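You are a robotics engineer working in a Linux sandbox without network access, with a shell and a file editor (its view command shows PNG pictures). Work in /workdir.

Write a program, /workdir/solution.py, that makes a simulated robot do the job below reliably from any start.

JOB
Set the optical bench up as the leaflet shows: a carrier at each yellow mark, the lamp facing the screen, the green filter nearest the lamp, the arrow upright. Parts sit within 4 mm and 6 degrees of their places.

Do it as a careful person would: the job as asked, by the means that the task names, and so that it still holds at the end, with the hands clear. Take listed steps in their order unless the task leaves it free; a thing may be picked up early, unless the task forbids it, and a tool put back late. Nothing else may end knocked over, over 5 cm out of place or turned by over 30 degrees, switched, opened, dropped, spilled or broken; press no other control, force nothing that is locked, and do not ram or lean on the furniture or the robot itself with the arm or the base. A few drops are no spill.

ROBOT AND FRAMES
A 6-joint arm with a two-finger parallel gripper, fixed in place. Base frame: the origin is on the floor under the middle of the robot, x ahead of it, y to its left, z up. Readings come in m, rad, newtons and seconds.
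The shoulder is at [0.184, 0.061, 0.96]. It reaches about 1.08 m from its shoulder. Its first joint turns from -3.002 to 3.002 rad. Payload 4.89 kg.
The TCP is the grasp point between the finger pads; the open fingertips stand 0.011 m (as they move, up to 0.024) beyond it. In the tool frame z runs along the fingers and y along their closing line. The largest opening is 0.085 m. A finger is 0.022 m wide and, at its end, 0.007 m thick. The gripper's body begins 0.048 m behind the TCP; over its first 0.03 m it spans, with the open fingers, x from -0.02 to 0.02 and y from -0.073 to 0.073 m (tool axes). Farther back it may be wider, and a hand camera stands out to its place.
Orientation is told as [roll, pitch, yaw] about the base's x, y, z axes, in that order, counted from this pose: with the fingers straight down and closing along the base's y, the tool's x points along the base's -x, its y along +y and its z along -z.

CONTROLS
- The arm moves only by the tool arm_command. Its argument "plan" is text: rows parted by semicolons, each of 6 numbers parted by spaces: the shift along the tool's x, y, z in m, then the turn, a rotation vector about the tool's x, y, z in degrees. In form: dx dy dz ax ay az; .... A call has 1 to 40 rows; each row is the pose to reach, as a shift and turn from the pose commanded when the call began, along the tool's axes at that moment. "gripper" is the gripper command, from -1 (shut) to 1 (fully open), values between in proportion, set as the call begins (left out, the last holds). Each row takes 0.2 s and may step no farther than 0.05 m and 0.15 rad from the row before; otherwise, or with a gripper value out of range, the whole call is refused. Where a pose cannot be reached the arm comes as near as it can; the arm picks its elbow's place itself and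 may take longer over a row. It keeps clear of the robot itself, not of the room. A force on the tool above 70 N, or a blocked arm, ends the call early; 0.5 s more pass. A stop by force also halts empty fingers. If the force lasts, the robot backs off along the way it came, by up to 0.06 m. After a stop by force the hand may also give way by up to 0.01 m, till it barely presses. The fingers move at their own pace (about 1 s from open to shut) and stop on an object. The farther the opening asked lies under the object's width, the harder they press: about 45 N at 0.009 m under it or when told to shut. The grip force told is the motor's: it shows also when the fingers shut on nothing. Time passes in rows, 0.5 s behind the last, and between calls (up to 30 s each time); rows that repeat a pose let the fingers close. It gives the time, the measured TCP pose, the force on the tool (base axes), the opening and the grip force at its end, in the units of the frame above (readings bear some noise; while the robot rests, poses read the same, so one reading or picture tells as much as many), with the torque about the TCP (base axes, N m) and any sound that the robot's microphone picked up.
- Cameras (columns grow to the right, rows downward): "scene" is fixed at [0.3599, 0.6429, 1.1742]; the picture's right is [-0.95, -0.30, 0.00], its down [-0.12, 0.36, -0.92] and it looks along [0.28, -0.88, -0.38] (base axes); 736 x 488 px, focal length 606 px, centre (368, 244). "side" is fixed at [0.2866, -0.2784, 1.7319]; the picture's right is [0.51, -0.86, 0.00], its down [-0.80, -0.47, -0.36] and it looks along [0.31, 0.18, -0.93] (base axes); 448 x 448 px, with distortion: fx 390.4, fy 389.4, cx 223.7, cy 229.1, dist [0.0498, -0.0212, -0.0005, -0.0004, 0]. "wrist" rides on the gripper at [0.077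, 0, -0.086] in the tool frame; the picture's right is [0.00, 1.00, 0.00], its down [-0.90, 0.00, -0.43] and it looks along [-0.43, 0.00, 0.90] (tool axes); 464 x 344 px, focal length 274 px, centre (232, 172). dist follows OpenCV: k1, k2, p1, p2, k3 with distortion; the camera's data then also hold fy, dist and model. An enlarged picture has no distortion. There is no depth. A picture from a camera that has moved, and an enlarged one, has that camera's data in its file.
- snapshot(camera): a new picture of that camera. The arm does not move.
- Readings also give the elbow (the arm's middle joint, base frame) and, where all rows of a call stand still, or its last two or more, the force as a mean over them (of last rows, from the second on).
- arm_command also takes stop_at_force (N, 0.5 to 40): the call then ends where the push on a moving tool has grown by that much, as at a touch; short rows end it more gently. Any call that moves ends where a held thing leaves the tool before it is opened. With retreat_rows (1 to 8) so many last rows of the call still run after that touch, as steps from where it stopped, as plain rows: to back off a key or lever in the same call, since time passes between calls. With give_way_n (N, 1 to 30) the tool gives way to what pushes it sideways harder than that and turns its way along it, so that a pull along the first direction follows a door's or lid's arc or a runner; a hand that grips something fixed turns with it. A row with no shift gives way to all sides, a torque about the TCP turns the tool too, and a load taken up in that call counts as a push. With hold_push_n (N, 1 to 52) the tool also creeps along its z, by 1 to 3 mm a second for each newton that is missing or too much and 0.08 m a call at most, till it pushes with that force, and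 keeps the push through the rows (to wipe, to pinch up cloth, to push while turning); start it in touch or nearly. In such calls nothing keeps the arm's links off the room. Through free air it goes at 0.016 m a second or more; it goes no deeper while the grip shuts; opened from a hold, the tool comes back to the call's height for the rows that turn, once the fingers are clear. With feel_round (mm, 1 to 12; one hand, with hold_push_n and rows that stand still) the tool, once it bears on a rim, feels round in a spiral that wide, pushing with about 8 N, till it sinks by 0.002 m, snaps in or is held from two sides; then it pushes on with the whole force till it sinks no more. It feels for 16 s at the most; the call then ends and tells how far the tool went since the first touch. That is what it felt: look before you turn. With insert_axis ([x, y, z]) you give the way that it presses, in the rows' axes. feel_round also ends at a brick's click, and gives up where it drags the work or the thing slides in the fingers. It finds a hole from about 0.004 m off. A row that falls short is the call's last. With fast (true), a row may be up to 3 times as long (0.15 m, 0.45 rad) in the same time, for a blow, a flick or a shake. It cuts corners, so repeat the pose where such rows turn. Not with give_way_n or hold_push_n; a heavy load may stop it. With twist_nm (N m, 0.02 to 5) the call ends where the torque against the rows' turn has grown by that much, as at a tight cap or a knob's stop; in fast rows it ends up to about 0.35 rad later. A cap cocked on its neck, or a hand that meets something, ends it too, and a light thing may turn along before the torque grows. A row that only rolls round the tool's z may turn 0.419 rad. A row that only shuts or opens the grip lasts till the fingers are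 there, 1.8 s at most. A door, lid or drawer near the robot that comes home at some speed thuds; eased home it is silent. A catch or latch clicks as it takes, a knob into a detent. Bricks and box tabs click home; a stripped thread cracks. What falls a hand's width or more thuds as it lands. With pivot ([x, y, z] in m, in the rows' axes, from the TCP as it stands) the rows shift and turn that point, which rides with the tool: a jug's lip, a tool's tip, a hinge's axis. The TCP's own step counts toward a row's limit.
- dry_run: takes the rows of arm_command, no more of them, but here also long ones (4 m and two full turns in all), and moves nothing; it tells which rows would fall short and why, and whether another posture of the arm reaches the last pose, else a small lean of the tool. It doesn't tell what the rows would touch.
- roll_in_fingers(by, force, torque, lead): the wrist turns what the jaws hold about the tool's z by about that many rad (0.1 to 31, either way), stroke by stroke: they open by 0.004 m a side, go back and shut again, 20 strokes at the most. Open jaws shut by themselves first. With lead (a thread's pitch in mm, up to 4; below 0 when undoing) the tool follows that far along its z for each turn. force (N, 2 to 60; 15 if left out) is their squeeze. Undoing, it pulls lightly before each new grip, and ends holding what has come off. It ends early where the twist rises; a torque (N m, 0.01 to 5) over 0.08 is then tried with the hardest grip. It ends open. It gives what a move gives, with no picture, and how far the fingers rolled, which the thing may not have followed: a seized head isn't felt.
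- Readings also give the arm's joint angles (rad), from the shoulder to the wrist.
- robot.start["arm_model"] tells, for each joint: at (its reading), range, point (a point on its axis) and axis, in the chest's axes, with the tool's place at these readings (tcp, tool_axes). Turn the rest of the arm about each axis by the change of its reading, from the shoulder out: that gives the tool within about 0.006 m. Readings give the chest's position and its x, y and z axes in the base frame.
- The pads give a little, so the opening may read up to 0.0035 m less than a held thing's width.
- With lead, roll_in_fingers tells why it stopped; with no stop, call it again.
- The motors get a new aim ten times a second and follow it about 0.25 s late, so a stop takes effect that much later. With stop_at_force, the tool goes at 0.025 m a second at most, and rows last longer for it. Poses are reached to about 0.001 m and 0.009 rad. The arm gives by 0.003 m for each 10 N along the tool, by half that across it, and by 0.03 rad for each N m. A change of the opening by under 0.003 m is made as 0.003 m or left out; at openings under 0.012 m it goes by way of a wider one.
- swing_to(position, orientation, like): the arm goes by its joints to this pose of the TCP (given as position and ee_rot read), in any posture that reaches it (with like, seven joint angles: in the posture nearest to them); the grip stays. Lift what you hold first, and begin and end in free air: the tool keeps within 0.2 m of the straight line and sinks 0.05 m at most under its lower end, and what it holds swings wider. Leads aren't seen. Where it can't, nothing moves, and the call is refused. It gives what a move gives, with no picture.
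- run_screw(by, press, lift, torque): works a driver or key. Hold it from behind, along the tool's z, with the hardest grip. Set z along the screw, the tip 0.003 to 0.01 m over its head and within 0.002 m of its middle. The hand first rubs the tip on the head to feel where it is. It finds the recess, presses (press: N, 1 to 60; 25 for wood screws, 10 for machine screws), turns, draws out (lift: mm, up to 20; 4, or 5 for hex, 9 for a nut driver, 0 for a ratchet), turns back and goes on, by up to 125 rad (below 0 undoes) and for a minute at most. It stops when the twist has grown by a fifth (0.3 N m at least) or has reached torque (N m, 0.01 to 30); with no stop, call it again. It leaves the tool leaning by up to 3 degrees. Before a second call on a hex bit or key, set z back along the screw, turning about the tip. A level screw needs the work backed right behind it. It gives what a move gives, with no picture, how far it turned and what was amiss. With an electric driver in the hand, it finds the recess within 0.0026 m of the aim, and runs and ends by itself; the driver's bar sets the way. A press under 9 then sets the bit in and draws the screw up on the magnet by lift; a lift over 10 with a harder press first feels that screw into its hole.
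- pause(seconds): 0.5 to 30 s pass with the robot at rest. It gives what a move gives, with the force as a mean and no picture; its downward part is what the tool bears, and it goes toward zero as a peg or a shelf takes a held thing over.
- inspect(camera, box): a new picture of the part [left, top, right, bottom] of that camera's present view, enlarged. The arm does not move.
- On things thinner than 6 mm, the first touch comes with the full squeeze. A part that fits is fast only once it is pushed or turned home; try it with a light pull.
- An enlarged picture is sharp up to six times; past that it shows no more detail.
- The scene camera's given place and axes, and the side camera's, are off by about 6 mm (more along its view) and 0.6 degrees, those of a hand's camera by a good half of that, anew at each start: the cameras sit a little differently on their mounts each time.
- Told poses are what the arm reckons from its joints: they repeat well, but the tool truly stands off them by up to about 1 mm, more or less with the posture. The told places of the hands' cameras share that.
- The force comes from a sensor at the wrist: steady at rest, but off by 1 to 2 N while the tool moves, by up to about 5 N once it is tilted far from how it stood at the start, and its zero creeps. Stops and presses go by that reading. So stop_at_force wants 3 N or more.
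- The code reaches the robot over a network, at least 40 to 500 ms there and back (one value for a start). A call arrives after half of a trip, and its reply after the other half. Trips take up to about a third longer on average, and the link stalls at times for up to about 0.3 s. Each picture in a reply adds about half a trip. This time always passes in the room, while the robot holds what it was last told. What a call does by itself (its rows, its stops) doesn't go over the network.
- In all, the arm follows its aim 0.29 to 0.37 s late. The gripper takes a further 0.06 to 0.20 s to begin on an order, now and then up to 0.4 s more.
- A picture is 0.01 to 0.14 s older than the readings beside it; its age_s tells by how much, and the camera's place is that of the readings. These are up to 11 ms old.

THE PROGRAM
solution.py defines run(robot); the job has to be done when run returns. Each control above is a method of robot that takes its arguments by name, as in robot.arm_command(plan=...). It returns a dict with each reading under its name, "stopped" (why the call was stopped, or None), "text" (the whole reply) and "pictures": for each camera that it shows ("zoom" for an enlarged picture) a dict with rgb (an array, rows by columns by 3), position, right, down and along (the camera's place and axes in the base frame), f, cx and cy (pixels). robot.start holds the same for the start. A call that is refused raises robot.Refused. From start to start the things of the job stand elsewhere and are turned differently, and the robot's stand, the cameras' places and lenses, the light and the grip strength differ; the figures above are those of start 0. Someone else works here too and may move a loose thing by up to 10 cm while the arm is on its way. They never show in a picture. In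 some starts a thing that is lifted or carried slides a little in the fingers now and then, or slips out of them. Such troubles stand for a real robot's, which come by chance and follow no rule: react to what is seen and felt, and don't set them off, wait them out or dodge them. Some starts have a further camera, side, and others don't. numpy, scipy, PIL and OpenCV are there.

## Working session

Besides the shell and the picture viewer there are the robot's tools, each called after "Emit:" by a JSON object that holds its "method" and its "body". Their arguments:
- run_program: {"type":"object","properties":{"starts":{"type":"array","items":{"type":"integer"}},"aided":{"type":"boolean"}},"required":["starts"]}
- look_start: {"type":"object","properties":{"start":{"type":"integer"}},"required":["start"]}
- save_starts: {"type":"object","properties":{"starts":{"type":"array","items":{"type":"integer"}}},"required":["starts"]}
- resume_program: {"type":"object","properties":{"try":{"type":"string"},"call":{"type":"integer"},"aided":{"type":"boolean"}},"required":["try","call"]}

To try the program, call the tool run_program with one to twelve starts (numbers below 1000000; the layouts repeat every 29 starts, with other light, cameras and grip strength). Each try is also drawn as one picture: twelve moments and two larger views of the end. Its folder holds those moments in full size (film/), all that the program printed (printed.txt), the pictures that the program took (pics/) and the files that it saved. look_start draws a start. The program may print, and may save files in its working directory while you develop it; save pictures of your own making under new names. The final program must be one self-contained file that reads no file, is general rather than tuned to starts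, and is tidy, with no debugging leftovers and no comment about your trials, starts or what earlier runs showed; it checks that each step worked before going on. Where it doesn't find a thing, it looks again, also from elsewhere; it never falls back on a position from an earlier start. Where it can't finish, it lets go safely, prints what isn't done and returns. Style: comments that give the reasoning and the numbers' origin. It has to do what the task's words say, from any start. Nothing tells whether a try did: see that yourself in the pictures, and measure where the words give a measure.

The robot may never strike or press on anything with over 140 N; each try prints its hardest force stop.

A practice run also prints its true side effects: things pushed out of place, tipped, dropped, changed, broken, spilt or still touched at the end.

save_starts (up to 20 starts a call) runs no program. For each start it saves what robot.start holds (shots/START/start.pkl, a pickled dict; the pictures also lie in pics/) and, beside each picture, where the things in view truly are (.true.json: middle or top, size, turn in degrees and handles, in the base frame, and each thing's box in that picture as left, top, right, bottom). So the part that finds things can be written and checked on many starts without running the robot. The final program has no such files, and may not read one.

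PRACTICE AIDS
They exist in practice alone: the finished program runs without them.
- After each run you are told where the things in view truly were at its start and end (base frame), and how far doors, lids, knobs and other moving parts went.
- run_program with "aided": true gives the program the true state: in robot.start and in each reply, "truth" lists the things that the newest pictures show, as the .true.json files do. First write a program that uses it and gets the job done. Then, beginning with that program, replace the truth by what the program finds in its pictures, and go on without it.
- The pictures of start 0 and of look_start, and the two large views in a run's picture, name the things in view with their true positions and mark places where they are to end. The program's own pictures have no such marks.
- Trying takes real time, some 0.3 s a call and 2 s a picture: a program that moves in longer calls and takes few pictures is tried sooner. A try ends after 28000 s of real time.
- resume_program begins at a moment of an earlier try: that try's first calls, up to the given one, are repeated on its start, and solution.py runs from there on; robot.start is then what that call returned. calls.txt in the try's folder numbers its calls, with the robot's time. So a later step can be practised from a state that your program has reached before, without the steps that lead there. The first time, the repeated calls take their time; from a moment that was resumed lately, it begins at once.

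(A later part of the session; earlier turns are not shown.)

View /workdir/runs/024_start595/film.png

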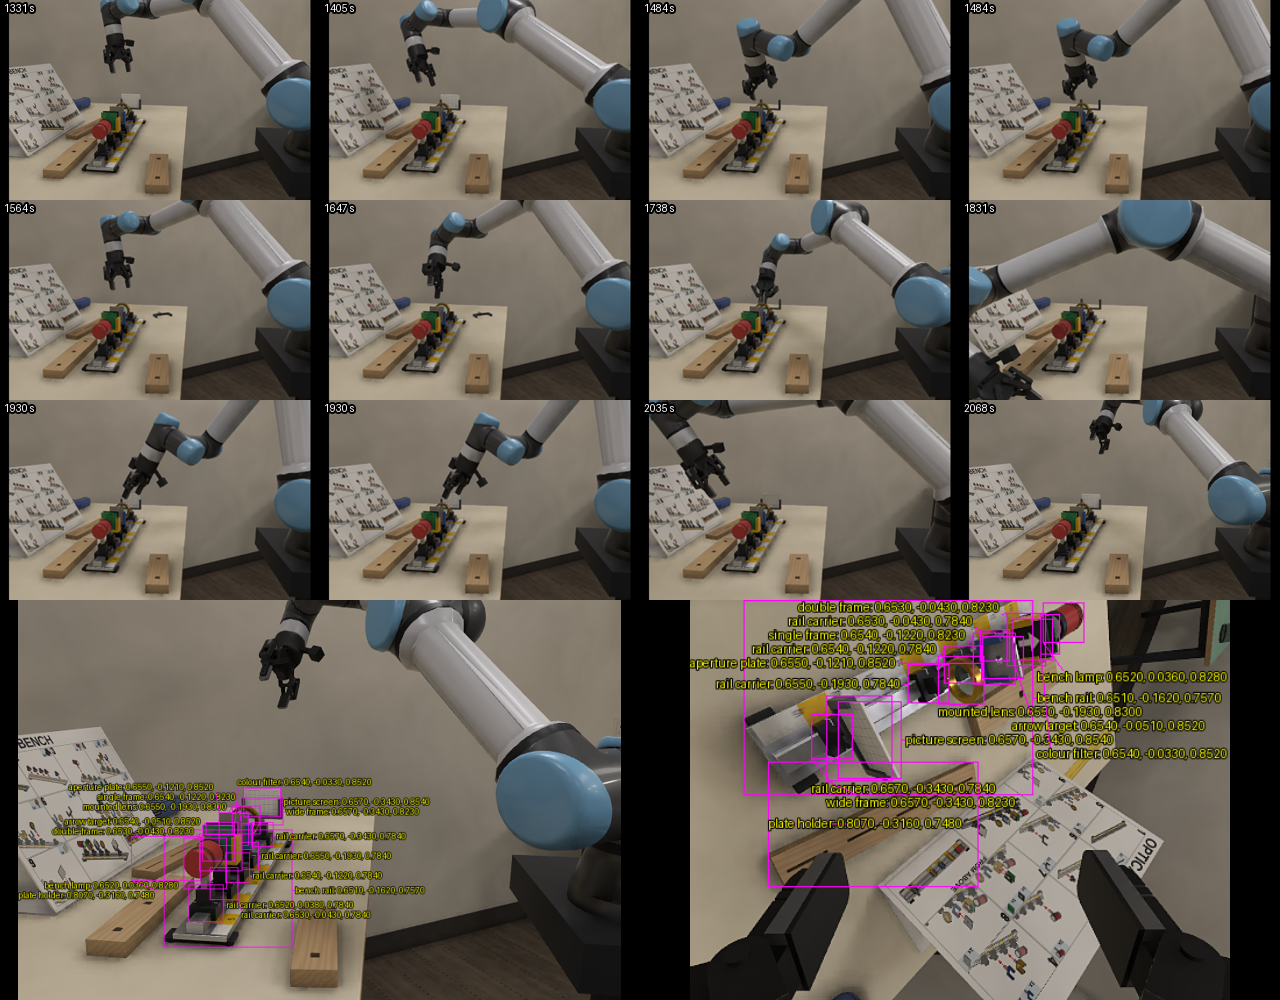

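```bash
cd /workdir && cat src/a_base.py src/b_shape.py src/c_hand.py src/d_kin.py
```

```text
import collections
import contextlib
import functools
import heapq
import itertools

import cv2
import numpy as np
from scipy import ndimage
from scipy.spatial import ConvexHull, KDTree
from scipy.spatial.transform import Rotation

MM = 0.001
X, Y, Z = np.eye(3)
# The tool's axes at ee_rot = 0: fingers straight down, closing along the base's y.
DOWN = np.diag([-1.0, 1.0, -1.0])


# ---------------------------------------------------------------- poses (4 x 4 matrices)

def pose(R=None, p=(0, 0, 0)):
    T = np.eye(4)
    if R is not None:
        T[:3, :3] = R
    T[:3, 3] = p
    return T


def inv(T):
    return pose(T[:3, :3].T, -T[:3, :3].T @ T[:3, 3])


def apply(T, points):
    return points @ T[:3, :3].T + T[:3, 3]


def shifted(T, by):
    """T moved by a vector given in the base frame."""
    return pose(T[:3, :3], T[:3, 3] + by)


def turn(axis, degrees):
    return Rotation.from_rotvec(np.radians(degrees) * np.asarray(axis, float)).as_matrix()


def rotvec(R):
    return Rotation.from_matrix(R).as_rotvec()


def angle(A, B):
    """Degrees between the orientations of two poses."""
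    return np.degrees(np.arccos(np.clip((np.sum(A[:3, :3] * B[:3, :3]) - 1) / 2, -1, 1)))


def distance(A, B):
    return np.linalg.norm(A[:3, 3] - B[:3, 3])


def unit(v):
    return v / np.maximum(np.linalg.norm(v, axis=-1, keepdims=True), 1e-12)


def twist(v):
    """The pose of a six-vector: shift, then rotation vector."""
    return pose(Rotation.from_rotvec(v[3:]).as_matrix(), v[:3])


def untwist(T):
    return np.r_[T[:3, 3], rotvec(T[:3, :3])]


def line(A, B, step, step_degrees=7.0):
    """Evenly spaced poses on the straight way from A (left out) to B."""
    n = int(max(1, np.ceil(distance(A, B) / step - 1e-6), np.ceil(angle(A, B) / step_degrees)))
    whole = untwist(inv(A) @ B)
    return [A @ twist(whole * i / n) for i in range(1, n + 1)]


# ---------------------------------------------------------------- solid shapes

class Piece:
    """A convex solid of one colour, given by its corners in mm."""

    def __init__(self, corners, colour=None):
        self.corners = np.asarray(corners, float) * MM
        self.colour = colour
        self.middle = (self.corners.min(0) + self.corners.max(0)) / 2
        self.radius = np.linalg.norm(self.corners - self.middle, axis=1).max()
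        self.hull = ConvexHull(self.corners)
        planes = self.hull.equations
        self.planes = planes[np.unique(planes.round(5) + 0.0, axis=0, return_index=True)[1]]

    def gap(self, points):
        """Distance of points outside the solid (a lower bound); below zero inside."""
        return (points @ self.planes[:, :3].T + self.planes[:, 3]).max(-1)

    def blocks(self, points, eye):
        """Which of the sight lines from the points to the eye pass through the solid."""
        start = points @ self.planes[:, :3].T + self.planes[:, 3]
        end = self.planes[:, :3] @ eye + self.planes[:, 3]
        with np.errstate(divide="ignore", invalid="ignore"):
            cross = start / (start - end)
        enter = np.where(start > 0, np.where(end > 0, np.inf, cross), 0).max(1)
        leave = np.where((start <= 0) & (end > 0), cross, 1).min(1)
        return enter < leave

    def edges(self):
        """Each edge as its two ends and the normals of its two faces."""
        for i, triangle in enumerate(self.hull.simplices):
            for k, j in enumerate(self.hull.neighbors[i]):
                n1, n2 = self.hull.equations[i, :3], self.hull.equations[j, :3]
                if j > i and n1 @ n2 < 0.9999:
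                    a, b = self.corners[np.delete(triangle, k)]
                    yield a, b, n1, n2

    def skin(self, step):
        """Points spread evenly over the faces, with their normals."""
        corners = self.corners[self.hull.simplices]
        sides = corners[:, 1:] - corners[:, :1]
        area = np.linalg.norm(np.cross(sides[:, 0], sides[:, 1]), axis=1) / 2
        k = np.arange(int(area.sum() / step**2) + 1) + 0.5
        face = np.searchsorted(np.cumsum(area), k / len(k) * area.sum())
        uv = np.outer(k, [0.7549, 0.5698]) % 1      # a low-discrepancy sequence
        uv = np.where(uv.sum(1, keepdims=True) > 1, 1 - uv, uv)
        points = corners[face, 0] + np.einsum("nk,nkd->nd", uv, sides[face])
        return points, self.hull.equations[face, :3]


def block(x, y, z, colour=None):
    """A box; each extent is (from, to), or one number for a half width."""
    spans = [(-s, s) if np.isscalar(s) else s for s in (x, y, z)]
    return Piece(list(itertools.product(*spans)), colour)


def circle(radius, y, height, n=36):
    """Corners of a polygon round an axis along y, sized to straddle the true circle."""
    a = np.arange(n) * 2 * np.pi / n
    r = radius * 2 / (1 + np.cos(np.pi / n))
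    return np.column_stack([r * np.cos(a), np.full(n, y), height + r * np.sin(a)])


def drum(profile, height, colour=None):
    """A round solid along y from its (radius, y) profile."""
    return Piece(np.vstack([circle(r, y, height) for r, y in profile]), colour)


def outline(points, normal, closed=True):
    """Lines that are drawn or cut on a face: corners in mm, and the face's normal."""
    points = np.asarray(points, float) * MM
    ends = np.roll(points, -1, 0)
    return [(a, b, normal) for a, b in zip(points, ends)][:None if closed else -1]


class Shape:
    """Convex pieces and drawn lines, sampled once for the camera and for collision tests.
    `paint` may change the pieces' colours point by point."""

    def __init__(self, pieces, lines=(), paint=None, step=1.5 * MM):
        self.pieces = pieces
        self.corners = np.vstack([p.corners for p in pieces])
        self.planes = np.vstack([p.planes for p in pieces])
        self.splits = np.cumsum([len(p.planes) for p in pieces])[:-1]
        self.low, self.high = self.corners.min(0), self.corners.max(0)
        self.middle = (self.low + self.high) / 2
        self.radius = np.linalg.norm(self.corners - self.middle, axis=1).max()
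        edges = [e for p in pieces for e in p.edges()] + [(a, b, n, n) for a, b, n in lines]
        rows = []
        for a, b, n1, n2 in edges:
            n = int(np.ceil(np.linalg.norm(b - a) / step))
            rows += [(a + (b - a) * (i + 0.5) / n, unit(b - a), n1, n2) for i in range(n)]
        points, along, n1, n2 = np.array(rows).transpose(1, 0, 2)
        bend = np.sum(n1 * n2, 1)
        drawn = bend > 0.99999
        # Where pieces join, an edge is real only if the solid round it is not flat or whole.
        side = unit(n1 + n2)
        ring = [points + 0.2 * MM * (np.cos(a) * side + np.sin(a) * np.cross(along, side))
                for a in (np.arange(16) + 0.5) * np.pi / 8]
        filled = sum(self.gap(r) < 0 for r in ring)
        alone = sum((np.sum((r - points) * n1, 1) < 0) & (np.sum((r - points) * n2, 1) < 0)
                    for r in ring)
        keep = drawn | (filled == alone) | ((filled != 8) & (filled != 16))
        self.points, self.along, self.n1, self.n2 = points[keep], along[keep], n1[keep], n2[keep]
        # The facets of a round face show only where they form its outline.
        self.round, self.drawn = (~drawn & (bend > 0.95))[keep], drawn[keep]

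        skins = [p.skin(2 * step) for p in pieces]
        points, normals = (np.vstack(s) for s in zip(*skins))
        colours = np.concatenate([[p.colour or ""] * len(s[0]) for p, s in zip(pieces, skins)])
        if paint:
            colours = paint(points / MM, colours)
        keep = self.gap(points + 0.2 * MM * normals) > 0
        self.skin, self.normals, self.colours = points[keep], normals[keep], colours[keep]
        points = np.vstack([self.corners, self.points])
        self.probes = points[np.unique(np.round(points / (2.5 * MM)), axis=0, return_index=True)[1]]

    def gap(self, points):
        heights = self.planes[:, :3] @ points.T + self.planes[:, 3:]
        return np.min([part.max(0) for part in np.split(heights, self.splits)], axis=0)

    def outward(self, k, to_eye):
        """For edge points on the outline, the way out of the shape as the eye sees it."""
        across = np.cross(self.along[k], to_eye)
        return unit(across * np.sum(across * (self.n1[k] + self.n2[k]), 1, keepdims=True))

    def showing(self, eye):
        """Which edge points show from an eye in the shape's frame, and how sure each is to
        stand out: 1 against the background, 0.5 if drawn, 0.2 between faces of the shape."""
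        own = [(self.pieces, np.eye(4))]
        to_eye = unit(eye - self.points)
        front1, front2 = np.sum(to_eye * self.n1, 1) > 0, np.sum(to_eye * self.n2, 1) > 0
        end_on = np.abs(np.sum(to_eye * self.along, 1)) > 0.97
        k = np.flatnonzero(((front1 != front2) | (front1 & ~self.round)) & ~end_on)
        # Starting 0.4 mm along the sight line keeps a face from hiding its own points.
        k = k[~hidden(self.points[k] + 0.4 * MM * to_eye[k], eye, own)]
        sure = np.where(self.drawn[k], 0.5, 0.2)
        rim = (front1 != front2)[k]
        beside = self.points[k[rim]] + 0.7 * MM * self.outward(k[rim], to_eye[k[rim]])
        sure[rim] = np.where(hidden(eye + 3 * (beside - eye), eye, own), 0.2, 1)
        return k, sure


def hidden(points, eye, solids):
    """Which points the eye cannot see for the solids, a list of (pieces, pose)."""
    out = np.zeros(len(points), bool)
    for pieces, T in solids:
        local, origin = apply(inv(T), points), apply(inv(T), eye)
        rays = unit(local - origin)
        for piece in pieces:
            to = piece.middle - origin
            near = np.flatnonzero(to @ to - (rays @ to)**2 < piece.radius**2)
            if len(near):
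                out[near] |= piece.blocks(local[near], origin)
    return out


def bottom(shape, T):
    """The height of a shape's lowest corner."""
    return (shape.corners @ T[2, :3]).min() + T[2, 3]


FAR = 0.025     # gaps wider than this are not worked out


def separation(a, A, b, B):
    """The gap between two shapes at their poses: a's edges against b, b's corners against a."""
    relative, least = inv(B) @ A, FAR
    if np.linalg.norm(apply(relative, a.middle) - b.middle) < a.radius + b.radius + FAR:
        for shape, points in (b, apply(relative, a.probes)), (a, apply(inv(relative), b.corners)):
            points = points[((points > shape.low - FAR) & (points < shape.high + FAR)).all(1)]
            if len(points):
                least = min(least, shape.gap(points).min())
    return least

# ---------------------------------------------------------------- the hand

# The hand camera in the tool frame, as built; its true seat is measured at each start.
CAMERA = pose(np.column_stack([Y, unit(np.array([-0.9031, 0, -0.4294])),
                               unit(np.array([-0.4294, 0, 0.9031]))]), (0.0768, 0, -0.086))
FULL_OPENING = 0.085


def fingertip(opening):
    """How far the fingertips stand beyond the TCP. The fingers swing on links 57.5 mm long,
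    which gives the stated 11 mm when open and 24 mm when shut."""
    return np.sqrt(0.0575**2 - (0.037 - (FULL_OPENING - opening) / 2)**2) - 0.033


@functools.lru_cache(maxsize=None)
def finger_pieces(opening):
    """Pads, finger bones and links at an opening, in the tool frame."""
    y, z = opening / 2 / MM, fingertip(opening) / MM

    def slab(half_width, section, side):
        return Piece([(x, side * a, b) for x in (-half_width, half_width) for a, b in section])

    knuckle = 55.5 + 6.6 * opening / FULL_OPENING, -64 - 24 * opening / FULL_OPENING
    pieces = []
    for side in (1, -1):
        pieces += [
            slab(11, [(y, z), (y + 7, z), (y + 7, z - 38), (y, z - 38)], side),
            slab(9, [(y + 7, z - 1), (y + 11, z - 3), (y + 14, z - 38), (y + 7, z - 38)], side),
            slab(14, [(y + 1, z - 38), (y + 14, z - 36), (y + 31, z - 47), (y + 30, z - 57),
                      (y + 1, z - 50)], side),
            slab(20, [(y + 1, z - 42), (y + 11, z - 39), (y + 15, z - 48), (20, -82), (6, -76)],
                 side),
            slab(12, [(y + 19, z - 51), (y + 31, z - 47), (knuckle[0] + 11, knuckle[1]),
                      (knuckle[0] - 6, knuckle[1] - 6)], side)]
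    return pieces



@functools.lru_cache(maxsize=None)
def hand_shape(opening_mm):
    """The whole hand: fingers, palm, body, wrist, the camera on its stalk, and a cable box."""
    def column(radius, low, high):
        return Piece([(x, y, z) for x, _, y in circle(radius, 0, 0, 12) for z in (low, high)])

    body = [block(20, 40, (-78, -48)), column(42, -150, -72), column(48, -300, -135),
            block((66, 104), 17, (-120, -79)), block((35, 70), 8, (-140, -105)),
            block((-60, -35), 24, (-122, -76))]
    return Shape(finger_pieces(opening_mm * MM) + body, step=4 * MM)

# ---------------------------------------------------------------- the arm's kinematics

class Kinematics:
    """Closed-form model of the arm (three parallel joints and an offset wrist), with its
    lengths taken from arm_model. Only the posture of the start is used: elbow up."""

    def __init__(self, start):
        model = start["arm_model"]
        real = [i for i, axis in enumerate(model["axis"]) if any(axis)]
        point = np.array(model["point"])[real] + start["chest position"]
        across = np.array(model["axis"][real[1]])
        self.limits = np.array(model["range"])[real]
        # The wrist is singular when it is straight, and bent by 146 degrees the gripper meets it.
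        self.limits[4] = np.radians([16, 144.5])
        self.base = point[0]
        self.offsets = (point[1:5] - point[0]) @ across
        flat = point - np.outer((point - point[0]) @ across, across)
        self.upper = np.linalg.norm(flat[2] - flat[1])
        self.fore = np.linalg.norm(flat[3] - flat[2])
        self.link = abs((point[5] - point[4]) @ model["axis"][real[4]])
        tcp = np.array(model["tcp"]) + start["chest position"]
        self.hand = (tcp - point[4]) @ model["axis"][real[5]]

    def _plane(self, q1):
        return np.array([np.cos(q1), np.sin(q1), 0]), np.array([-np.sin(q1), np.cos(q1), 0])

    def forward(self, q):
        """The tool's pose, and the elbow and the three corners of the wrist."""
        out, across = self._plane(q[0])
        pitch = q[1] + q[2] - q[3]
        elbow = self.base + self.upper * (np.sin(q[1]) * out + np.cos(q[1]) * Z)
        first = elbow + self.fore * (np.sin(q[1] + q[2]) * out + np.cos(q[1] + q[2]) * Z)
        second = first + self.offsets[3] * across
        link = np.cos(pitch) * out - np.sin(pitch) * Z
        third = second + self.link * link
        z = (-np.cos(pitch) * Z - np.sin(pitch) * out) * np.sin(q[4]) + across * np.cos(q[4])
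        x = -link * np.cos(q[5]) - np.cross(z, link) * np.sin(q[5])
        tool = pose(np.column_stack([x, np.cross(z, x), z]), third + self.hand * z)
        return tool, np.array([elbow, first, second, third])

    def inverse(self, T, spare=1.0):
        """Joint angles for a tool pose, or None. It keeps `spare` times 8 mm from full stretch
        and 0.06 rad from the joints' ends, and the tool 0.3 m from the robot's middle."""
        x, z = T[:3, 0], T[:3, 2]
        wrist = T[:3, 3] - self.hand * z - self.base
        radius = np.hypot(wrist[0], wrist[1])
        if radius < 2 * self.offsets[3] or np.hypot(*(T[:2, 3] - self.base[:2])) < 0.3:
            return None
        q1 = np.arctan2(wrist[1], wrist[0]) - np.arcsin(self.offsets[3] / radius)
        out, across = self._plane(q1)
        pitch = np.arctan2(-z @ out, -z[2])
        a = wrist @ out - self.link * np.cos(pitch)
        b = wrist[2] + self.link * np.sin(pitch)
        span = np.hypot(a, b)
        if not 0.25 < span < self.upper + self.fore - 0.008 * spare:
            return None
        q3 = np.arccos((span**2 - self.upper**2 - self.fore**2) / (2 * self.upper * self.fore))
        q2 = np.arctan2(a, b) - np.arctan2(self.fore * np.sin(q3),
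                                           self.upper + self.fore * np.cos(q3))
        link = np.cos(pitch) * out - np.sin(pitch) * Z
        q6 = np.arctan2(-x @ np.cross(z, link), -x @ link)
        q = np.array([q1, q2, q3, q2 + q3 - pitch, np.arccos(z @ across), q6])
        inside = (q > self.limits[:, 0] + 0.06 * spare) & (q < self.limits[:, 1] - 0.06 * spare)
        return q if inside.all() else None
```

```bash
cd /workdir && cat src/e_vision.py src/f_parts.py
```

```text
# ---------------------------------------------------------------- pictures

# Ranges of log(red / green), log(blue / green) and log(green). They count from the colour of
# the table top in the same picture, which cancels the light, the cast and the exposure.
COLOURS = {"table": [(-0.035, 0.035), (-0.03, 0.03), (-0.8, 0.5)],
           "yellow": [(0.05, 0.4), (-9, -0.5), (-1.6, 1)],
           "blue": [(-9, -0.1), (0.26, 9), (-2, 0.5)],
           "red": [(0.45, 9), (-0.3, 0.4), (-2.2, 0.5)],
           "green": [(-9, -0.22), (-9, -0.2), (-2, 0.5)],
           "wood": [(0.08, 0.2), (-0.27, -0.08), (-1, 0)],
           "white": [(-0.09, 0.025), (0.04, 0.16), (-0.6, 1)],
           "bare": [(-0.07, 0.11), (-0.11, 0.17), (-0.9, -0.05)],  # grey steel, or mirroring wood
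           "dark": [(-0.15, 0.15), (-0.15, 0.26), (-9, -0.8)],
           "slate": [(-0.15, 0.04), (0.05, 0.26), (-0.8, -0.4)]}    # dark grey, where it is lit
# For a search by one colour, the other colours that may pass for it.
ALIKE = {"bare": ["white"], "dark": ["slate"], "slate": ["dark"]}


def tones(rgb):
    red, green, blue = np.moveaxis(np.log(rgb + 2), -1, 0)
    return np.stack([red - green, blue - green, green], -1)


class Optics:
    """What is learnt about the hand camera: its true seat, and the table's tint in it."""

    def __init__(self):
        self.mount, self.tint = np.eye(4), None

    def learn_tint(self, views):
        """The table top is the commonest tint among the bright pixels."""
        every = np.vstack([tones(v.smooth()[::3, ::3]).reshape(-1, 3) for v in views])
        bright = every[every[:, 2] > np.percentile(every[:, 2], 60), :2]
        counts, us, vs = np.histogram2d(*bright.T, bins=np.arange(-0.8, 0.8, 0.01))
        i, j = np.unravel_index(cv2.GaussianBlur(counts, (0, 0), 1).argmax(), counts.shape)
        self.tint = np.median(bright[np.abs(bright - [us[i], vs[j]]).max(1) < 0.03], axis=0)


class View:
    """One picture of the hand camera, with the places of camera and hand."""

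    def __init__(self, picture, opening, optics):
        self.optics = optics
        self.rgb = picture["rgb"]
        axes = np.column_stack([picture[k] for k in ("right", "down", "along")])
        self.told = pose(Rotation.from_matrix(axes).as_matrix(), picture["position"])
        self.tool = self.told @ inv(CAMERA)
        self.f, self.centre = picture["f"], np.array([picture["cx"], picture["cy"]]) - 0.5
        self.size = np.array(self.rgb.shape[1::-1])
        self.hand = (finger_pieces(round(opening, 3)), self.tool)
        smooth = self.smooth()
        self.brightness = smooth.mean(2)
        self.slopes = [cv2.Sobel(smooth, -1, i, 1 - i, scale=1 / 8) for i in (1, 0)]

    def smooth(self):
        return cv2.GaussianBlur(np.float32(self.rgb), (0, 0), 0.8)

    @property
    def camera(self):
        return self.told @ self.optics.mount

    def masks(self):
        """For each colour, where the picture has it."""
        tone = tones(self.smooth()) - np.r_[self.optics.tint, 0].astype(np.float32)
        table = np.abs(tone[..., :2]).max(2) < 0.03
        light = tone[..., 2]
        tone[..., 2] -= np.percentile(light[table] if table.mean() > 0.03 else light, 75)
        masks = {name: cv2.inRange(tone, *np.transpose(box).astype(float)) > 0
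                 for name, box in COLOURS.items()}
        # Bare steel is neither the table nor the fringe where two other colours blur together.
        bare = masks["bare"] & ((np.abs(tone[..., 1]) > 0.025) | (tone[..., 0] > 0.015))
        masks["bare"] = ndimage.binary_opening(bare, iterations=2)
        masks["slate"] |= masks["dark"]
        return masks

    def uncovered(self, solids=()):
        """Where neither the hand nor the solids are in the picture."""
        mask = np.ones(self.rgb.shape[:2], np.float32)
        for pieces, T in [self.hand, *solids]:
            for piece in pieces:
                pixels, depth = self.project(apply(T, piece.corners))
                if depth.min() > 0.01:
                    cv2.fillConvexPoly(mask, cv2.convexHull(pixels.round().astype(np.int32)), 0)
        mask = cv2.erode(mask, np.ones((9, 9)))
        mask[[0, -1]] = mask[:, [0, -1]] = 0
        return mask

    def project(self, points):
        """Pixels and depths of points in the base frame."""
        local = apply(inv(self.camera), points)
        depth = np.maximum(local[..., 2], 1e-3)
        return local[..., :2] / depth[..., None] * self.f + self.centre, depth

    def rays(self, pixels):
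        local = (np.asarray(pixels, float) - self.centre) / self.f
        return np.concatenate([local, np.ones_like(local[..., :1])], -1) @ self.camera[:3, :3].T

    def onto(self, pixels, height):
        """Where the pixels' rays meet a level plane."""
        rays, eye = self.rays(pixels), self.camera[:3, 3]
        return eye + rays * (height - eye[2]) / np.minimum(rays[..., 2:], -1e-3)

    def sees(self, points, solids, border=3):
        pixels = self.project(points)[0]
        seen = ((pixels > border) & (pixels < self.size - 1 - border)).all(1)
        eye = self.camera[:3, 3]
        lifted = points[seen] + 0.4 * MM * unit(eye - points[seen])
        seen[seen] = ~hidden(lifted, eye, [self.hand] + solids)
        return seen

    def edges(self, shape, T, solids):
        """The edge points of a shape that show: place in the shape, pixel, unit normal in the
        picture, depth, and how sure each is to stand out."""
        k, sure = shape.showing(apply(inv(T), self.camera[:3, 3]))
        seen = self.sees(apply(T, shape.points[k]), solids)
        k, sure = k[seen], sure[seen]
        pixels, depth = self.project(apply(T, shape.points[k]))
        ahead = self.project(apply(T, shape.points[k] + 0.1 * MM * shape.along[k]))[0]
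        return shape.points[k], pixels, unit(ahead - pixels)[:, ::-1] * [1, -1], depth, sure

    def steps(self, pixels, normals, reach, most=4):
        """The strongest colour steps across each edge point, within `reach` pixels: their
        offsets along the normal, and strengths from 0 to 1."""
        offsets = np.arange(-reach - 1, reach + 2, dtype=np.float32)
        tangents = normals[:, ::-1] * [1, -1]
        grid = pixels[:, None] + offsets[:, None] * normals[:, None]
        dx, dy = (sum(sample(s, grid + k * tangents[:, None]) for k in (-1.5, 0, 1.5)) / 3
                  for s in self.slopes)
        across, aslant = (np.linalg.norm(dx * v[:, None, :1] + dy * v[:, None, 1:], axis=2)
                          for v in (normals, tangents))
        # Contrast counts against the local brightness, so black on grey is an edge too.
        contrast = np.maximum(across - 1.5 * aslant, 0) / (sample(self.brightness, grid) + 40)
        before, here, after = across[:, :-2], across[:, 1:-1], across[:, 2:]
        contrast = np.where((here > before) & (here >= after), contrast[:, 1:-1], 0)
        exact = offsets[1:-1] + 0.5 * (before - after) / np.minimum(before - 2 * here + after, -1e-6)
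        best = np.argsort(-contrast, axis=1)[:, :most]
        contrast = np.take_along_axis(contrast, best, 1)
        # The cameras' grain gives contrasts of about 0.01.
        return np.take_along_axis(exact, best, 1), contrast**2 / (contrast**2 + 0.03**2)


def sample(image, pixels):
    """Bilinear lookup; `pixels` is rows by columns by 2."""
    return cv2.remap(image, pixels.astype(np.float32), None, cv2.INTER_LINEAR,
                     borderMode=cv2.BORDER_REPLICATE)


# ---------------------------------------------------------------- fitting shapes to pictures

class Matches:
    """The edges of one shape in one view, each with the colour steps found near it."""

    def __init__(self, view, shape, T, solids, reach):
        self.view = view
        self.points, pixels, self.normals, depth, self.sure = view.edges(shape, T, solids)
        self.scale = depth / view.f                     # metres a pixel
        self.places = self.strength = np.zeros((0, 1))
        if len(pixels):
            offsets, self.strength = view.steps(pixels, self.normals,
                                                int(reach / np.median(self.scale)) + 2)
            self.places = np.sum(pixels * self.normals, 1)[:, None] + offsets

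    def misses(self, T, blur):
        """For each edge point the miss (m) to its likeliest step, and that step's weight."""
        pixels = self.view.project(apply(T, self.points))[0]
        miss = (self.places - np.sum(pixels * self.normals, 1)[:, None]) * self.scale[:, None]
        blur = np.maximum(blur, 0.7 * self.scale)[:, None]
        weight = self.strength * np.exp(-0.5 * (miss / blur)**2)
        best = np.arange(len(miss)), weight.argmax(1)
        return miss[best], weight[best]

    def gradient(self, T, frame):
        """How each edge point moves across its edge for a small twist about `frame`."""
        points = apply(T, self.points)
        local = apply(inv(self.view.camera), points)
        slope = np.c_[self.normals, -np.sum(self.normals * local[:, :2], 1) / local[:, 2]]
        slope = slope @ self.view.camera[:3, :3].T @ frame[:3, :3]
        return np.c_[slope, np.cross(apply(inv(frame), points), slope)]


def refine(shape, T, views, solids, play, frame=None, blurs=(2, 1.2, 0.7, 0.4, 0.3), prior=None):
    """Fit a shape's pose to the colour steps in the views. `play` is how far it may be from
    the prior pose, as standard deviations (3 x mm, 3 x degrees) in `frame`: level axes through
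    its middle unless given. Returns the pose and the share of its edges that were found."""
    prior = T if prior is None else prior
    frame = pose(p=apply(prior, shape.middle)) if frame is None else frame
    stiffness = np.diag(1 / (np.asarray(play) * np.repeat([MM, np.pi / 180], 3))**2)
    for blur in np.array(blurs) * MM:
        matches = [Matches(view, shape, T, solids, 2.5 * blur) for view in views]
        for _ in range(3):
            H = stiffness.copy()
            g = -stiffness @ untwist(inv(frame) @ T @ inv(prior) @ frame)
            for m in matches:
                miss, weight = m.misses(T, blur)
                J = m.gradient(T, frame)
                # Neighbouring points share their errors: about five count as one.
                weight = weight / (5 * np.maximum(blur, m.scale)**2)
                H += (J.T * weight) @ J
                g += (J.T * weight) @ miss
            T = frame @ twist(np.linalg.solve(H, g)) @ inv(frame) @ T
    found = np.concatenate([m.misses(T, 0.5 * MM)[1] for m in matches])
    counts = np.concatenate([m.sure for m in matches])
    return T, float(found @ counts / (counts.sum() + 5))



def calibrate(optics, shape, T, views):
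    """Fit the camera's seat on the hand together with the pose of a shape that stood still
    in views from many sides. Returns the pose."""
    # The seat is told to about 4 mm and 0.4 degrees; the shape is left free.
    stiffness = np.diag(1 / np.repeat([0.05, 0.2, 5 * MM, 0.007], 3)**2)
    for blur in np.array([7, 6, 5, 4, 3, 2.5, 2, 1.4, 1, 0.7, 0.5, 0.35, 0.3]) * MM:
        matches = [Matches(view, shape, T, [], 2.5 * blur) for view in views]
        for _ in range(3):
            H, g = stiffness.copy(), -stiffness @ np.r_[np.zeros(6), untwist(optics.mount)]
            for m in matches:
                miss, weight = m.misses(T, blur)
                J = np.c_[m.gradient(T, T), -m.gradient(T, m.view.camera)]
                weight = weight / (5 * np.maximum(blur, m.scale)**2)
                H += (J.T * weight) @ J
                g += (J.T * weight) @ miss
            step = np.linalg.solve(H, g)
            T, optics.mount = T @ twist(step[:6]), optics.mount @ twist(step[6:])
    return T


# ---------------------------------------------------------------- the things of the job
# All sizes are in mm, measured on enlarged pictures. They are the sizes that a camera sees,
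# which rounded edges make about 0.15 mm smaller a side than the solids.

def square(half, z, x=0):
    return [(x - half, -half, z), (x + half, -half, z), (x + half, half, z), (x - half, half, z)]


def post(top):
    """The square steel post of a mounted part. Its tapered tip is the part's origin."""
    return Piece(square(3, 0) + square(5, 3) + square(5, top))


@functools.lru_cache(maxsize=None)
def carrier_shape():
    pieces = [block(17.85, (s * 12.55, s * 19.85), (0, 12), "dark") for s in (1, -1)]
    pieces += [block(17.85, 19.85, (12, 19.9), "dark"), block(10.8, 10.8, (19.9, 43.75), "dark")]
    lines = outline(square(5.6, 43.75), Z)
    for s, x in itertools.product((1, -1), (0.83, -0.83)):      # the white index line
        lines += outline([(x, s * 10.8, 19.9), (x, s * 19.85, 19.9)], Z, False)
        lines += outline([(x, s * 19.85, 3), (x, s * 19.85, 19.9)], s * Y, False)
    return Shape(pieces, lines)


def frame_shape(half_width, half_depth, grooves, colour):
    """A bar on a post, and two uprights with grooves 4 mm wide."""
    pieces = [post(34.1), block(half_width, half_depth, (34.1, 39.85), colour)]
    walls = [-half_depth] + [y + side for y in grooves for side in (-2, 2)] + [half_depth]
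    for s in (1, -1):
        lip, back = s * (half_width - 8.2), s * (half_width - 3.8)
        pieces.append(block((back, s * half_width), half_depth, (39.85, 77.9), colour))
        pieces += [block((lip, back), wall, (39.85, 77.9), colour)
                   for wall in zip(walls[::2], walls[1::2])]
    return Shape(pieces)


def lens_shape():
    ring = drum([(26.9, -6), (27.9, -5), (27.9, 5), (26.9, 6)], 65, "yellow")
    lines = outline(circle(20.9, 6, 65), Y) + outline(circle(20.9, -6, 65), -Y)
    return Shape([post(38), ring], lines, paint=lambda p, colour:
                 np.where(np.hypot(p[:, 0], p[:, 2] - 65) < 21, "", colour))


def lamp_shape():
    """The lamp shines along its +y."""
    pieces = [post(45), drum([(18, -30), (21, -27), (21, 22)], 65, "red"),
              drum([(22.3, 22), (22.3, 31.5), (21.7, 32)], 65, "dark")]
    ribs = [(a, b, unit(((a + b) / 2 - 0.065 * Z) * [1, 0, 1]))
            for y in (-14.5, -24) for a, b, _ in outline(circle(21.3, y, 65), None)]
    return Shape(pieces, outline(circle(18, 32, 65), Y) + ribs, paint=lambda p, colour:
                 np.where((p[:, 1] > 31.9) & (np.hypot(p[:, 0], p[:, 2] - 65) < 18), "", colour))


def slide_shape(half_width, height, colour, figure=(), paint=None):
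    """A plate 3 mm thick, with a figure (x, z) on both faces."""
    lines = [edge for s in (1, -1) if len(figure)
             for edge in outline([(x, s * 1.45, z) for x, z in figure], s * Y)]
    return Shape([block(half_width, 1.45, (0, height), colour)], lines, paint)


def arrow_shape():
    figure = [(0, 43.5), (13, 27), (4.2, 27), (4.2, 8), (-4.2, 8), (-4.2, 27), (-13, 27)]
    return slide_shape(24.9, 56, "dark", figure, lambda p, colour:
                       np.where((np.abs(p[:, 0]) < 11) & (np.abs(p[:, 2] - 25) < 17), "", colour))


def rail_shape(marks):
    """The rail's origin is on the table under the ridge; its scale runs along +x."""
    ridge = [(x, s * y, z) for x in (-250, 250) for s in (1, -1)
             for y, z in ((12, 18), (12, 31.4), (9.6, 34))]
    pieces = [block(254.6, (-45.5, 29.4), (10, 18), "white"), Piece(ridge, "white")]
    pieces += [block((s * 220.4, s * 249.5), (-53.4, 45.3), (3, 10), "dark") for s in (1, -1)]
    lines = [edge for mark in marks for s in (1, -1)
             for edge in outline([(mark + s * 18, y, 18) for y in (-44.5, -13)], Z, False)]

    def paint(p, colour):
        marked = (np.abs(p[:, :1] - marks).min(1) < 18) & (p[:, 1] < -13) & (p[:, 2] > 17.9)
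        return np.where(marked, "yellow", colour)

    return Shape(pieces, lines, paint, 3 * MM)


def wood_shape(half_length, half_width, height, holes=()):
    lines = [edge for x in holes for edge in outline(square(5.75, height, x), Z)]
    return Shape([block(half_length, half_width, (0, height), "wood")], lines, step=3 * MM)


def leaflet_shape():
    """An A3 board that leans back by 28 degrees, towards its +y; its origin is its foot."""
    return Shape([Piece(block(210, (0, 3), (0, 297)).corners / MM @ turn(X, -28).T, "white")],
                 step=6 * MM)


def resting(shape):
    """Orientations in which a shape lies firmly on a table: the faces of its hull that have
    its centre of volume at least 3.5 mm inside them."""
    hull = Piece(shape.corners / MM)
    centre = np.average([p.middle for p in shape.pieces], 0, [p.hull.volume for p in shape.pieces])
    found = []
    for plane in hull.planes:
        R = Rotation.align_vectors([-Z], [plane[:3]])[0].as_matrix()
        foot = centre - (plane[:3] @ centre + plane[3]) * plane[:3]
        firm = hull.gap(foot + 3.5 * MM * np.array([X, -X, Y, -Y]) @ R).max() < 0.1 * MM
        if firm and all(R[2] @ other[2] < 0.95 for other in found):
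            found.append(R)
    return found


# How far a fit may stray from its first guess: 3 x mm, then 3 x degrees.
FREE, SEATED, LEVEL = (4, 4, 4, 6, 6, 6), (2, 2, 0.7, 2, 2, 3), (3, 3, 0.3, 0.05, 0.05, 2)


class Thing:
    """A thing on the table. `colour` is what it is searched by. A pinch (rank, axis, point,
    width) is a way to hold it: the jaws close along the axis on that width round that point,
    and rank 0 is the surest. Things without pinches stay where they are. `foot` names what it
    stands on, and `seats` lists for each kind of foot where this thing takes one.
    `lookalikes` are turns of it that change little in a picture, and `upended` is the turn,
    if any, that swaps its top and foot and changes nothing."""

    def __init__(self, name, shape, colour, pinches=(), foot=None, seats=None, lookalikes=(),
                 two_faced=True, upended=None):
        self.name, self.shape, self.colour = name, shape, colour
        self.alike = [colour] + ALIKE.get(colour, [])
        self.pinches = [(rank, axis, np.array(point) * MM, width * MM)
                        for rank, axis, point, width in pinches]
        self.foot, self.seats = foot, seats or {}
        self.lookalikes, self.upended = lookalikes, upended
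        self.twins = [np.eye(4), pose(turn(Z, 180))][:1 + two_faced]
        self.rests = np.array(resting(shape) if pinches else [np.eye(3)])
        self.play = FREE if pinches else LEVEL
        self.pose = None
        self.trace = None       # a point near which it was last known to be

    @property
    def middle(self):
        return apply(self.pose, self.shape.middle)

    @property
    def solid(self):
        return self.shape.pieces, self.pose


def rolls(height, step):
    """Turns about a level axis through a part's faces, every `step` degrees."""
    axis = pose(p=(0, 0, height * MM))
    return [axis @ pose(turn(Y, a)) @ inv(axis) for a in range(step, 360, step)]


def carrier(number):
    pinches = [(0, Y, (0, 0, 34), 22), (1, X, (0, 0, 34), 22),
               (2, X, (0, 0, 16), 36), (3, Y, (0, 0, 12), 40)]
    return Thing(f"carrier {number}", carrier_shape(), "dark", pinches, "channel",
                 {"post": [(0, 0, 22)]}, [pose(turn(Z, 90))])


# Frames and slides are best held by their side edges: held by their faces, they are edge-on
# to the hand camera, which then cannot tell whether they have slid.

BY_THE_POST = [(rank, axis, (0, 0, z), 10) for rank, z in ((5.5, 27), (6, 20), (7, 10))
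               for axis in (X, Y)]


def frame(name, half_width, half_depth, grooves, colour):
    width, depth, upright = 2 * half_width + 0.3, 2 * half_depth + 0.3, half_width - 4
    pinches = [(0, X, (0, 0, 58), width), (1, X, (0, 0, 68), width)] if width < 80 else []
    pinches += [(5, Y, (0, 0, 37), depth)] + BY_THE_POST
    for x in upright, -upright:
        pinches += [(1.5, X, (x, 0, 60), 8.5), (4, Z, (x, 0, 56), 44), (6, Y, (x, 0, 62), depth),
                    (7, Y, (x, 0, 40), depth)]
    pinches += [(6, Z, (x, 0, 37), 6) for x in (20, -20) if width > 80]
    return Thing(name, frame_shape(half_width, half_depth, grooves, colour), colour, pinches,
                 "post", {"plate": [(0, y, 40) for y in grooves]})


def slide(name, shape, colour):
    width, _, height = np.ptp(shape.corners, axis=0) / MM
    pinches = [(0, X, (0, 0, height - 7), width + 0.2), (3, X, (0, 0, height / 2), width + 0.2),
               (3, Z, (0, 0, height / 2), height), (4, X, (0, 0, 7), width + 0.2)]
    pinches += [(4.5, X, (0, 0, z), width + 0.2) for z in (17, height - 18)]
    pinches += [(4.5, Z, (x, 0, height / 2), height) for x in (11 - width / 2, width / 2 - 11)]
    pinches += [(6, Y, (x, 0, z), 3) for x in (8 - width / 2, width / 2 - 8) for z in (8, height - 8)]
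    turns = rolls(height / 2, 90)
    return Thing(name, shape, colour, pinches, "plate", lookalikes=turns,
                 upended=None if shape.drawn.any() else turns[1])


def holder(name, half_length, holes):
    return Thing(name, wood_shape(half_length, 27.8, 23.8, holes), "wood",
                 seats={"post": [(x, 0, 5) for x in holes]})


def the_rail():
    """The rail, with its marks still to be read. A carrier may sit anywhere on its ridge."""
    return Thing("rail", rail_shape([1000]), "white", two_faced=False,
                 seats={"channel": [(x, 0, 22) for x in range(-232, 233, 4)]})


def kit():
    """Everything that stands on the table besides the rail, in the order in which it is
    searched: where a small thing could pass for part of a large one, the large one is first."""
    def across(rank, width):
        return [(rank + abs(a) / 25, turn(Y, a) @ X, (0, 0, 65), width)
                for a in (0, 30, -30, 60, -60)]

    rim = [(5, Y, 65 * Z + turn(Y, a) @ (23 * Z), 12) for a in range(-135, 136, 45)]
    things = [
        Thing("leaflet", leaflet_shape(), "white", two_faced=False),
        # The rack looks the same from both ends, but its slots do not: both ways are listed.
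        Thing("rack", wood_shape(170, 26, 17), "wood",
              seats={"plate": [(x, 0, 3) for x in (-135, -55, -40, 40, 55, 135)]}),
        holder("long holder", 124.8, (-90.4, 0, 90.4)),
        holder("short holder", 89.8, (-56, 56)),
        slide("arrow", arrow_shape(), "dark"),
        slide("screen", slide_shape(40, 60, "white"), "white"),
        slide("filter", slide_shape(24.9, 56, "green"), "green"),
        slide("aperture", slide_shape(24.95, 56, "bare", circle(6, 0, 25, 16)[:, ::2]), "bare"),
        frame("single frame", 29.35, 5.9, [0], "blue"),
        Thing("lens", lens_shape(), "yellow", across(0, 56) + rim + BY_THE_POST, "post",
              lookalikes=rolls(65, 8)),
        frame("double frame", 29.4, 13.85, [-9.2, 9.2], "yellow"),
        Thing("lamp", lamp_shape(), "red",
              [(0, Y, (0, 1, 65), 62), (1.5, Y, (0, 0, 28), 10), (2, X, (0, 0, 28), 10),
               (5, Z, (0, -17, 65), 42.4)] + across(2, 42.4) + BY_THE_POST[2:],
              "post", lookalikes=rolls(65, 8), two_faced=False),
        frame("wide frame", 44.3, 5.9, [0], "slate")] + [carrier(n + 1) for n in range(5)]
    return {thing.name: thing for thing in things}
```

```bash
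cd /workdir && cat src/g_search.py src/j_arm.py
```

```text
# ---------------------------------------------------------------- searching for a shape

def sphere(n):
    """Directions spread evenly over the sphere."""
    z, a = 1 - (2 * np.arange(n) + 1) / n, np.arange(n) * np.pi * (3 - np.sqrt(5))
    return np.column_stack([np.sqrt(1 - z**2) * np.cos(a), np.sqrt(1 - z**2) * np.sin(a), z])


SIDES = sphere(160)


def spread(weights, n):
    """n indices, drawn evenly in proportion to the weights."""
    total = np.cumsum(weights + 1e-9)
    return np.searchsorted(total, (np.arange(n) + 0.5) / n * total[-1])


EDGES, FACES, HALO = 48, 32, 20          # how many points of each sort stand for a shape


@functools.lru_cache(maxsize=None)
def aspects(shape):
    """What shows of a shape from each of the SIDES: points of its edges, of its coloured faces
    and of a halo just outside those; the edges' directions; the other points' colours; and
    the coloured area, against its mean over all sides."""
    painted = shape.colours != ""
    numbers = np.array([list(COLOURS).index(c) if c else 0 for c in shape.colours])
    nearest = KDTree(shape.skin).query(shape.points)[1]
    own, rows = [(shape.pieces, np.eye(4))], []
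    for side in SIDES:
        eye = shape.middle + 2 * side
        k, sure = shape.showing(eye)
        length = np.linalg.norm(np.cross(shape.along[k], side), axis=1)
        edges = k[spread(sure * length, EDGES)]
        area = np.maximum(shape.normals @ side, 0) * painted
        area[area > 0] *= ~hidden(shape.skin[area > 0] + 0.4 * MM * side, eye, own)
        faces = spread(area, FACES)
        beside = shape.points[k] + 4 * MM * shape.outward(k, side)
        clear = (sure == 1) & painted[nearest[k]] & ~hidden(beside - side, eye, own)
        halo = spread(length * clear, HALO)
        points = np.vstack([shape.points[edges], shape.skin[faces], beside[halo]])
        rows.append((np.float32(points - shape.middle), np.float32(shape.along[edges]),
                     numbers[np.r_[faces, nearest[k[halo]]]], area.sum()))
    points, along, colours, area = map(np.array, zip(*rows))
    return points, along, colours, area / area.mean()


class Sketch:
    """A view cut down to about 1.3 mm a pixel, for judging thousands of poses at once: its
    colours, and the distance to the nearest edge in each of eight directions."""

    def __init__(self, view, near, solids):
        self.camera = view.camera
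        depth = np.linalg.norm(near - self.camera[:3, 3])
        scale = min(1.0, depth / view.f / (1.3 * MM))
        self.f, self.centre = view.f * scale, (view.centre + 0.5) * scale - 0.5

        def small(image):
            return cv2.resize(np.float32(image), None, fx=scale, fy=scale,
                              interpolation=cv2.INTER_AREA)

        self.open = small(view.uncovered(solids)) > 0.99
        self.open[[0, -1]] = self.open[:, [0, -1]] = False
        self.colours = np.array([cv2.GaussianBlur(small(m), (0, 0), 0.8)
                                 for m in view.masks.values()])
        shade = cv2.GaussianBlur(np.log(small(view.rgb) + 40), (0, 0), 0.7)
        dx, dy = (cv2.Sobel(shade, -1, i, 1 - i, scale=1000 / 8) for i in (1, 0))
        edge = cv2.Canny(dx.astype(np.int16), dy.astype(np.int16), 20, 35, L2gradient=True) > 0
        doubled = np.sum((dy - 1j * dx)**2, 2)          # twice the angle of the edge's run
        self.gaps = np.array([cv2.distanceTransform(
            np.uint8(~edge | (np.abs(np.angle(doubled * np.exp(-2j * a))) > np.pi / 4)),
            cv2.DIST_L2, 3) for a in np.arange(8) * np.pi / 8]).clip(0, 99)

    def tally(self, shape, R, middle, blur):
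        """For each pose: the share of its edges that match and that are in view, and the
        area that has the right colour (less the halo's) and that is in view."""
        points, along, colours, area = aspects(shape)
        tallies = np.zeros((4, len(R)))
        ahead = apply(inv(self.camera), middle)
        margin = shape.radius * self.f
        pixels = ahead[:, :2] * self.f + ahead[:, 2:] * self.centre       # times their depth
        k = ((pixels > -margin) & (pixels < ahead[:, 2:] * self.open.shape[::-1] + margin)).all(1)
        R, middle, ahead = R[k], middle[k], ahead[k]
        side = (np.einsum("nij,ni->nj", R, self.camera[:3, 3] - middle) @ SIDES.T).argmax(1)
        into = np.float32(self.camera[:3, :3].T @ R).transpose(0, 2, 1)
        local = points[side] @ into + np.float32(ahead)[:, None]
        flat = local[..., :2] / np.maximum(local[..., 2:], 0.01)
        u, v = (np.clip(flat[..., k] * self.f + self.centre[k] + 0.5, 0,
                        self.open.shape[1 - k] - 1).astype(int) for k in (0, 1))
        run = along[side] @ into
        run = run[..., :2] - flat[:, :EDGES] * run[..., 2:]
        way = np.rint(np.arctan2(run[..., 1], run[..., 0]) * 8 / np.pi).astype(int) % 8
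        seen = self.open[v, u]
        gaps = self.gaps[way, v[:, :EDGES], u[:, :EDGES]]
        edge = np.exp(-0.5 * (gaps / blur)**2) * seen[:, :EDGES]
        colour = self.colours[colours[side], v[:, EDGES:], u[:, EDGES:]] * seen[:, EDGES:]
        colour = colour[:, :FACES].mean(1) - 0.7 * colour[:, FACES:].mean(1)
        tallies[:, k] = [edge.mean(1), seen[:, :EDGES].mean(1), area[side] * colour,
                         area[side] * seen[:, EDGES:EDGES + FACES].mean(1)]
        return tallies


def likeness(shape, R, middle, sketches, blur):
    """How well poses match the sketches, from 0 to about 1. A part of one more view is
    counted as missed, so a pose that is barely in view, or only edge-on, scores low."""
    batches = [slice(k, k + 4000) for k in range(0, len(R), 4000)]      # to spare memory
    edge, edges, colour, area = np.hstack(
        [sum(s.tally(shape, R[k], middle[k], blur) for s in sketches) for k in batches])
    return np.maximum(colour / (area + 0.7), 0.01) * (0.3 + edge / (edges + 0.3))


def distinct(R, middle, scores, n, apart, degrees):
    """Indices of the n best poses that differ from each other in place or in turn."""
    chosen, scores = [], scores.copy()
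    while len(chosen) < n and scores.max() >= 0:
        best = scores.argmax()
        chosen.append(best)
        turned = np.einsum("nij,ij->n", R, R[best]) < 1 + 2 * np.cos(np.radians(degrees))
        scores[~turned & (np.linalg.norm(middle - middle[best], axis=1) < apart)] = -1
    return chosen


def best_apart(points, scores, n, apart):
    """The n best of some points that keep a distance from each other."""
    return points[distinct(np.tile(np.eye(3), (len(points), 1, 1)), points, scores, n, apart, 1)]


def search(shape, R, middle, sketches, floor, level, rng):
    """Breed the best poses from first guesses: each round keeps fewer of them and shakes them
    less. A `level` shape only slides and turns on the table, and none sinks below `floor`."""
    corners = shape.corners[ConvexHull(shape.corners).vertices] - shape.middle
    free = np.array([1, 1, 0, 0, 0, 1] if level else [1, 1, 0.7, 0.7, 0.7, 1])
    for shake, blur, keep in [(7, 4, 60), (5, 3, 50), (4, 2.5, 30), (3, 2, 20), (2, 1.5, 12),
                              (1.5, 1.2, 8), (1, 1, 6)]:
        scores = likeness(shape, R, middle, sketches, blur)
        best = distinct(R, middle, scores, keep, 0.015, 25)
        parents = np.repeat(best, 900 // len(best))
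        noise = rng.normal(size=(len(parents), 6)) * free * shake * MM
        noise *= rng.random(noise.shape) < 0.5
        noise[::900 // len(best)] = 0
        R = Rotation.from_rotvec(noise[:, 3:] * 1.5 / shape.radius).as_matrix() @ R[parents]
        middle = middle[parents] + noise[:, :3]
        if level:       # only its ends tell where a long thing lies lengthwise
            middle += R[:, :, 0] * (1, 1, 0) * rng.permutation(noise[:, :1]) * (shape.radius / 0.03 - 1)
        else:
            middle[:, 2] = np.maximum(middle[:, 2], floor - (R[:, 2] @ corners.T).min(1))
    scores = likeness(shape, R, middle, sketches, 1)
    best = distinct(R, middle, scores, 3, 0.015, 25)
    return R[best], middle[best]


def vote(views, points, colour, solids=()):
    """The share of the views that show the colour at each of the points, and how many views
    show each point at all. A view has no say against a point that the solids may hide."""
    total, count = np.zeros((2, len(points)))
    for view in views:
        u, v = np.clip(view.project(points)[0] + 0.5, 0, view.size - 1).astype(int).T
        has = view.masks[colour] * view.uncovered()
        total += has[v, u]
        count += np.maximum(has, view.uncovered(solids))[v, u]
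    return total / np.maximum(count, 1), count


def grid(*axes):
    return np.stack(np.meshgrid(*axes, indexing="ij"), -1)


# ---------------------------------------------------------------- driving the arm

TOUCH = 5       # newtons that count as meeting something; the reading is off by up to 2


class Trouble(Exception):
    """A step did not go as it should; the job looks again and tries anew."""


class NoWay(Trouble):
    """No free way leads to a pose; the arm has not moved."""


class Impasse(Trouble):
    """A part is not to be seen or not to be got at, after a thorough search."""


class Arm:
    """The robot's controls in terms of poses. All poses are in the frame in which the hand
    camera's place is told; the tool's readings differ from that by a small fixed shift."""

    def __init__(self, robot):
        self.robot, self.model, self.optics = robot, Kinematics(robot.start), Optics()
        self.lens = robot.start["pictures"]["wrist"]
        self.shifts = []
        self.read(robot.start)
        self.view(self.lens)
        self.aim = self.pose        # where the last command puts the tool, on average

    def read(self, reply):
        self.told = pose(Rotation.from_euler("xyz", reply["ee_rot"]).as_matrix() @ DOWN,
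                         reply["position"])
        self.opening, self.bearing = reply["finger_gap"], np.degrees(reply["joint angles"][0])

    @property
    def pose(self):
        return shifted(self.told, np.mean(self.shifts, 0))

    def view(self, picture):
        view = View(picture, self.opening, self.optics)
        self.shifts.append(view.tool[:3, 3] - self.told[:3, 3])
        return view

    def picture(self, points=None):
        """A picture of the hand camera, enlarged to the given points."""
        size = np.array(self.lens["rgb"].shape[1::-1])
        low, high = np.zeros(2), size
        if points is not None:
            local = apply(inv(self.pose @ CAMERA), points)
            pixels = local[:, :2] / np.maximum(local[:, 2:], 0.02) * self.lens["f"] + size / 2
            pixels = np.clip(pixels, 0, size)
            span = size * np.clip(np.max((np.ptp(pixels, axis=0) + 24) / size), 0.2, 1)
            low = np.clip((pixels.min(0) + pixels.max(0) - span) / 2, 0, size - span)
            high = low + span
        box = [int(v) for v in (*low, *high)]
        return self.view(self.robot.inspect(camera="wrist", box=box)["pictures"]["zoom"])

    def follow(self, path, opening=None, touch=None, push=None):
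        """Move through the poses; the jaws set off for `opening` at once. With `touch`, stop
        at so many newtons; with `push`, keep up so many along the fingers. Returns whether the
        arm got to the end."""
        options = {name: newtons for name, newtons
                   in [("stop_at_force", touch), ("hold_push_n", push)] if newtons}
        if opening is not None:
            options["gripper"] = float(np.clip(2 * opening / FULL_OPENING - 1, -1, 1))
        for first in range(0, len(path), 40):
            poses = path[first:first + 40]
            rows = [untwist(inv(self.aim) @ T) for T in poses]
            plan = "; ".join(" ".join(f"{v:.5f}" for v in (*row[:3], *np.degrees(row[3:])))
                             for row in rows)
            try:
                reply = self.robot.arm_command(plan=plan, **options)
            except self.robot.Refused as refusal:
                raise Trouble(f"a move was refused: {refusal}") from refusal
            self.read(reply)
            if reply["stopped"] or distance(self.pose, poses[-1]) > 0.005:
                self.aim = self.pose
                return False
            # Each joint stops a little off its aim by chance; only what lasts is taken out.
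            self.aim = poses[-1] @ twist(0.3 * untwist(inv(poses[-1]) @ self.pose))
        return True

    def slide_to(self, goal, step, touch=None):
        """Move straight to a pose, `step` metres a row."""
        return self.follow(line(self.pose, goal, step, 2), touch=touch)

    def settle(self, goal, within):
        """Bring the tool to within a sideways distance of a pose next to it. The joints do not
        follow steps under about 1 mm, so each try starts from a few millimetres off."""
        for _ in range(5):
            if np.hypot(*(self.pose - goal)[:2, 3]) > within or distance(self.pose, goal) > 3 * within:
                self.follow([shifted(goal, np.array([1.5, 1.5, 2.5]) * MM)] * 2 + [goal] * 2)

    def ease(self):
        """Draw the arm out of a pose at the end of its range, or in which it was stopped: some
        way towards an upright pose high over the middle of its reach."""
        R = turn(Z, self.bearing)
        easy = pose(R @ DOWN, self.model.base + R @ [0.55, self.model.offsets[3], 0.2])
        way = line(self.pose, easy, 0.01, 2)[2:]
        self.slide_to(next((T for T in way if self.model.inverse(T) is not None), easy), 0.005, TOUCH)

    def jaws(self, opening):
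        self.follow([self.aim], opening)
```

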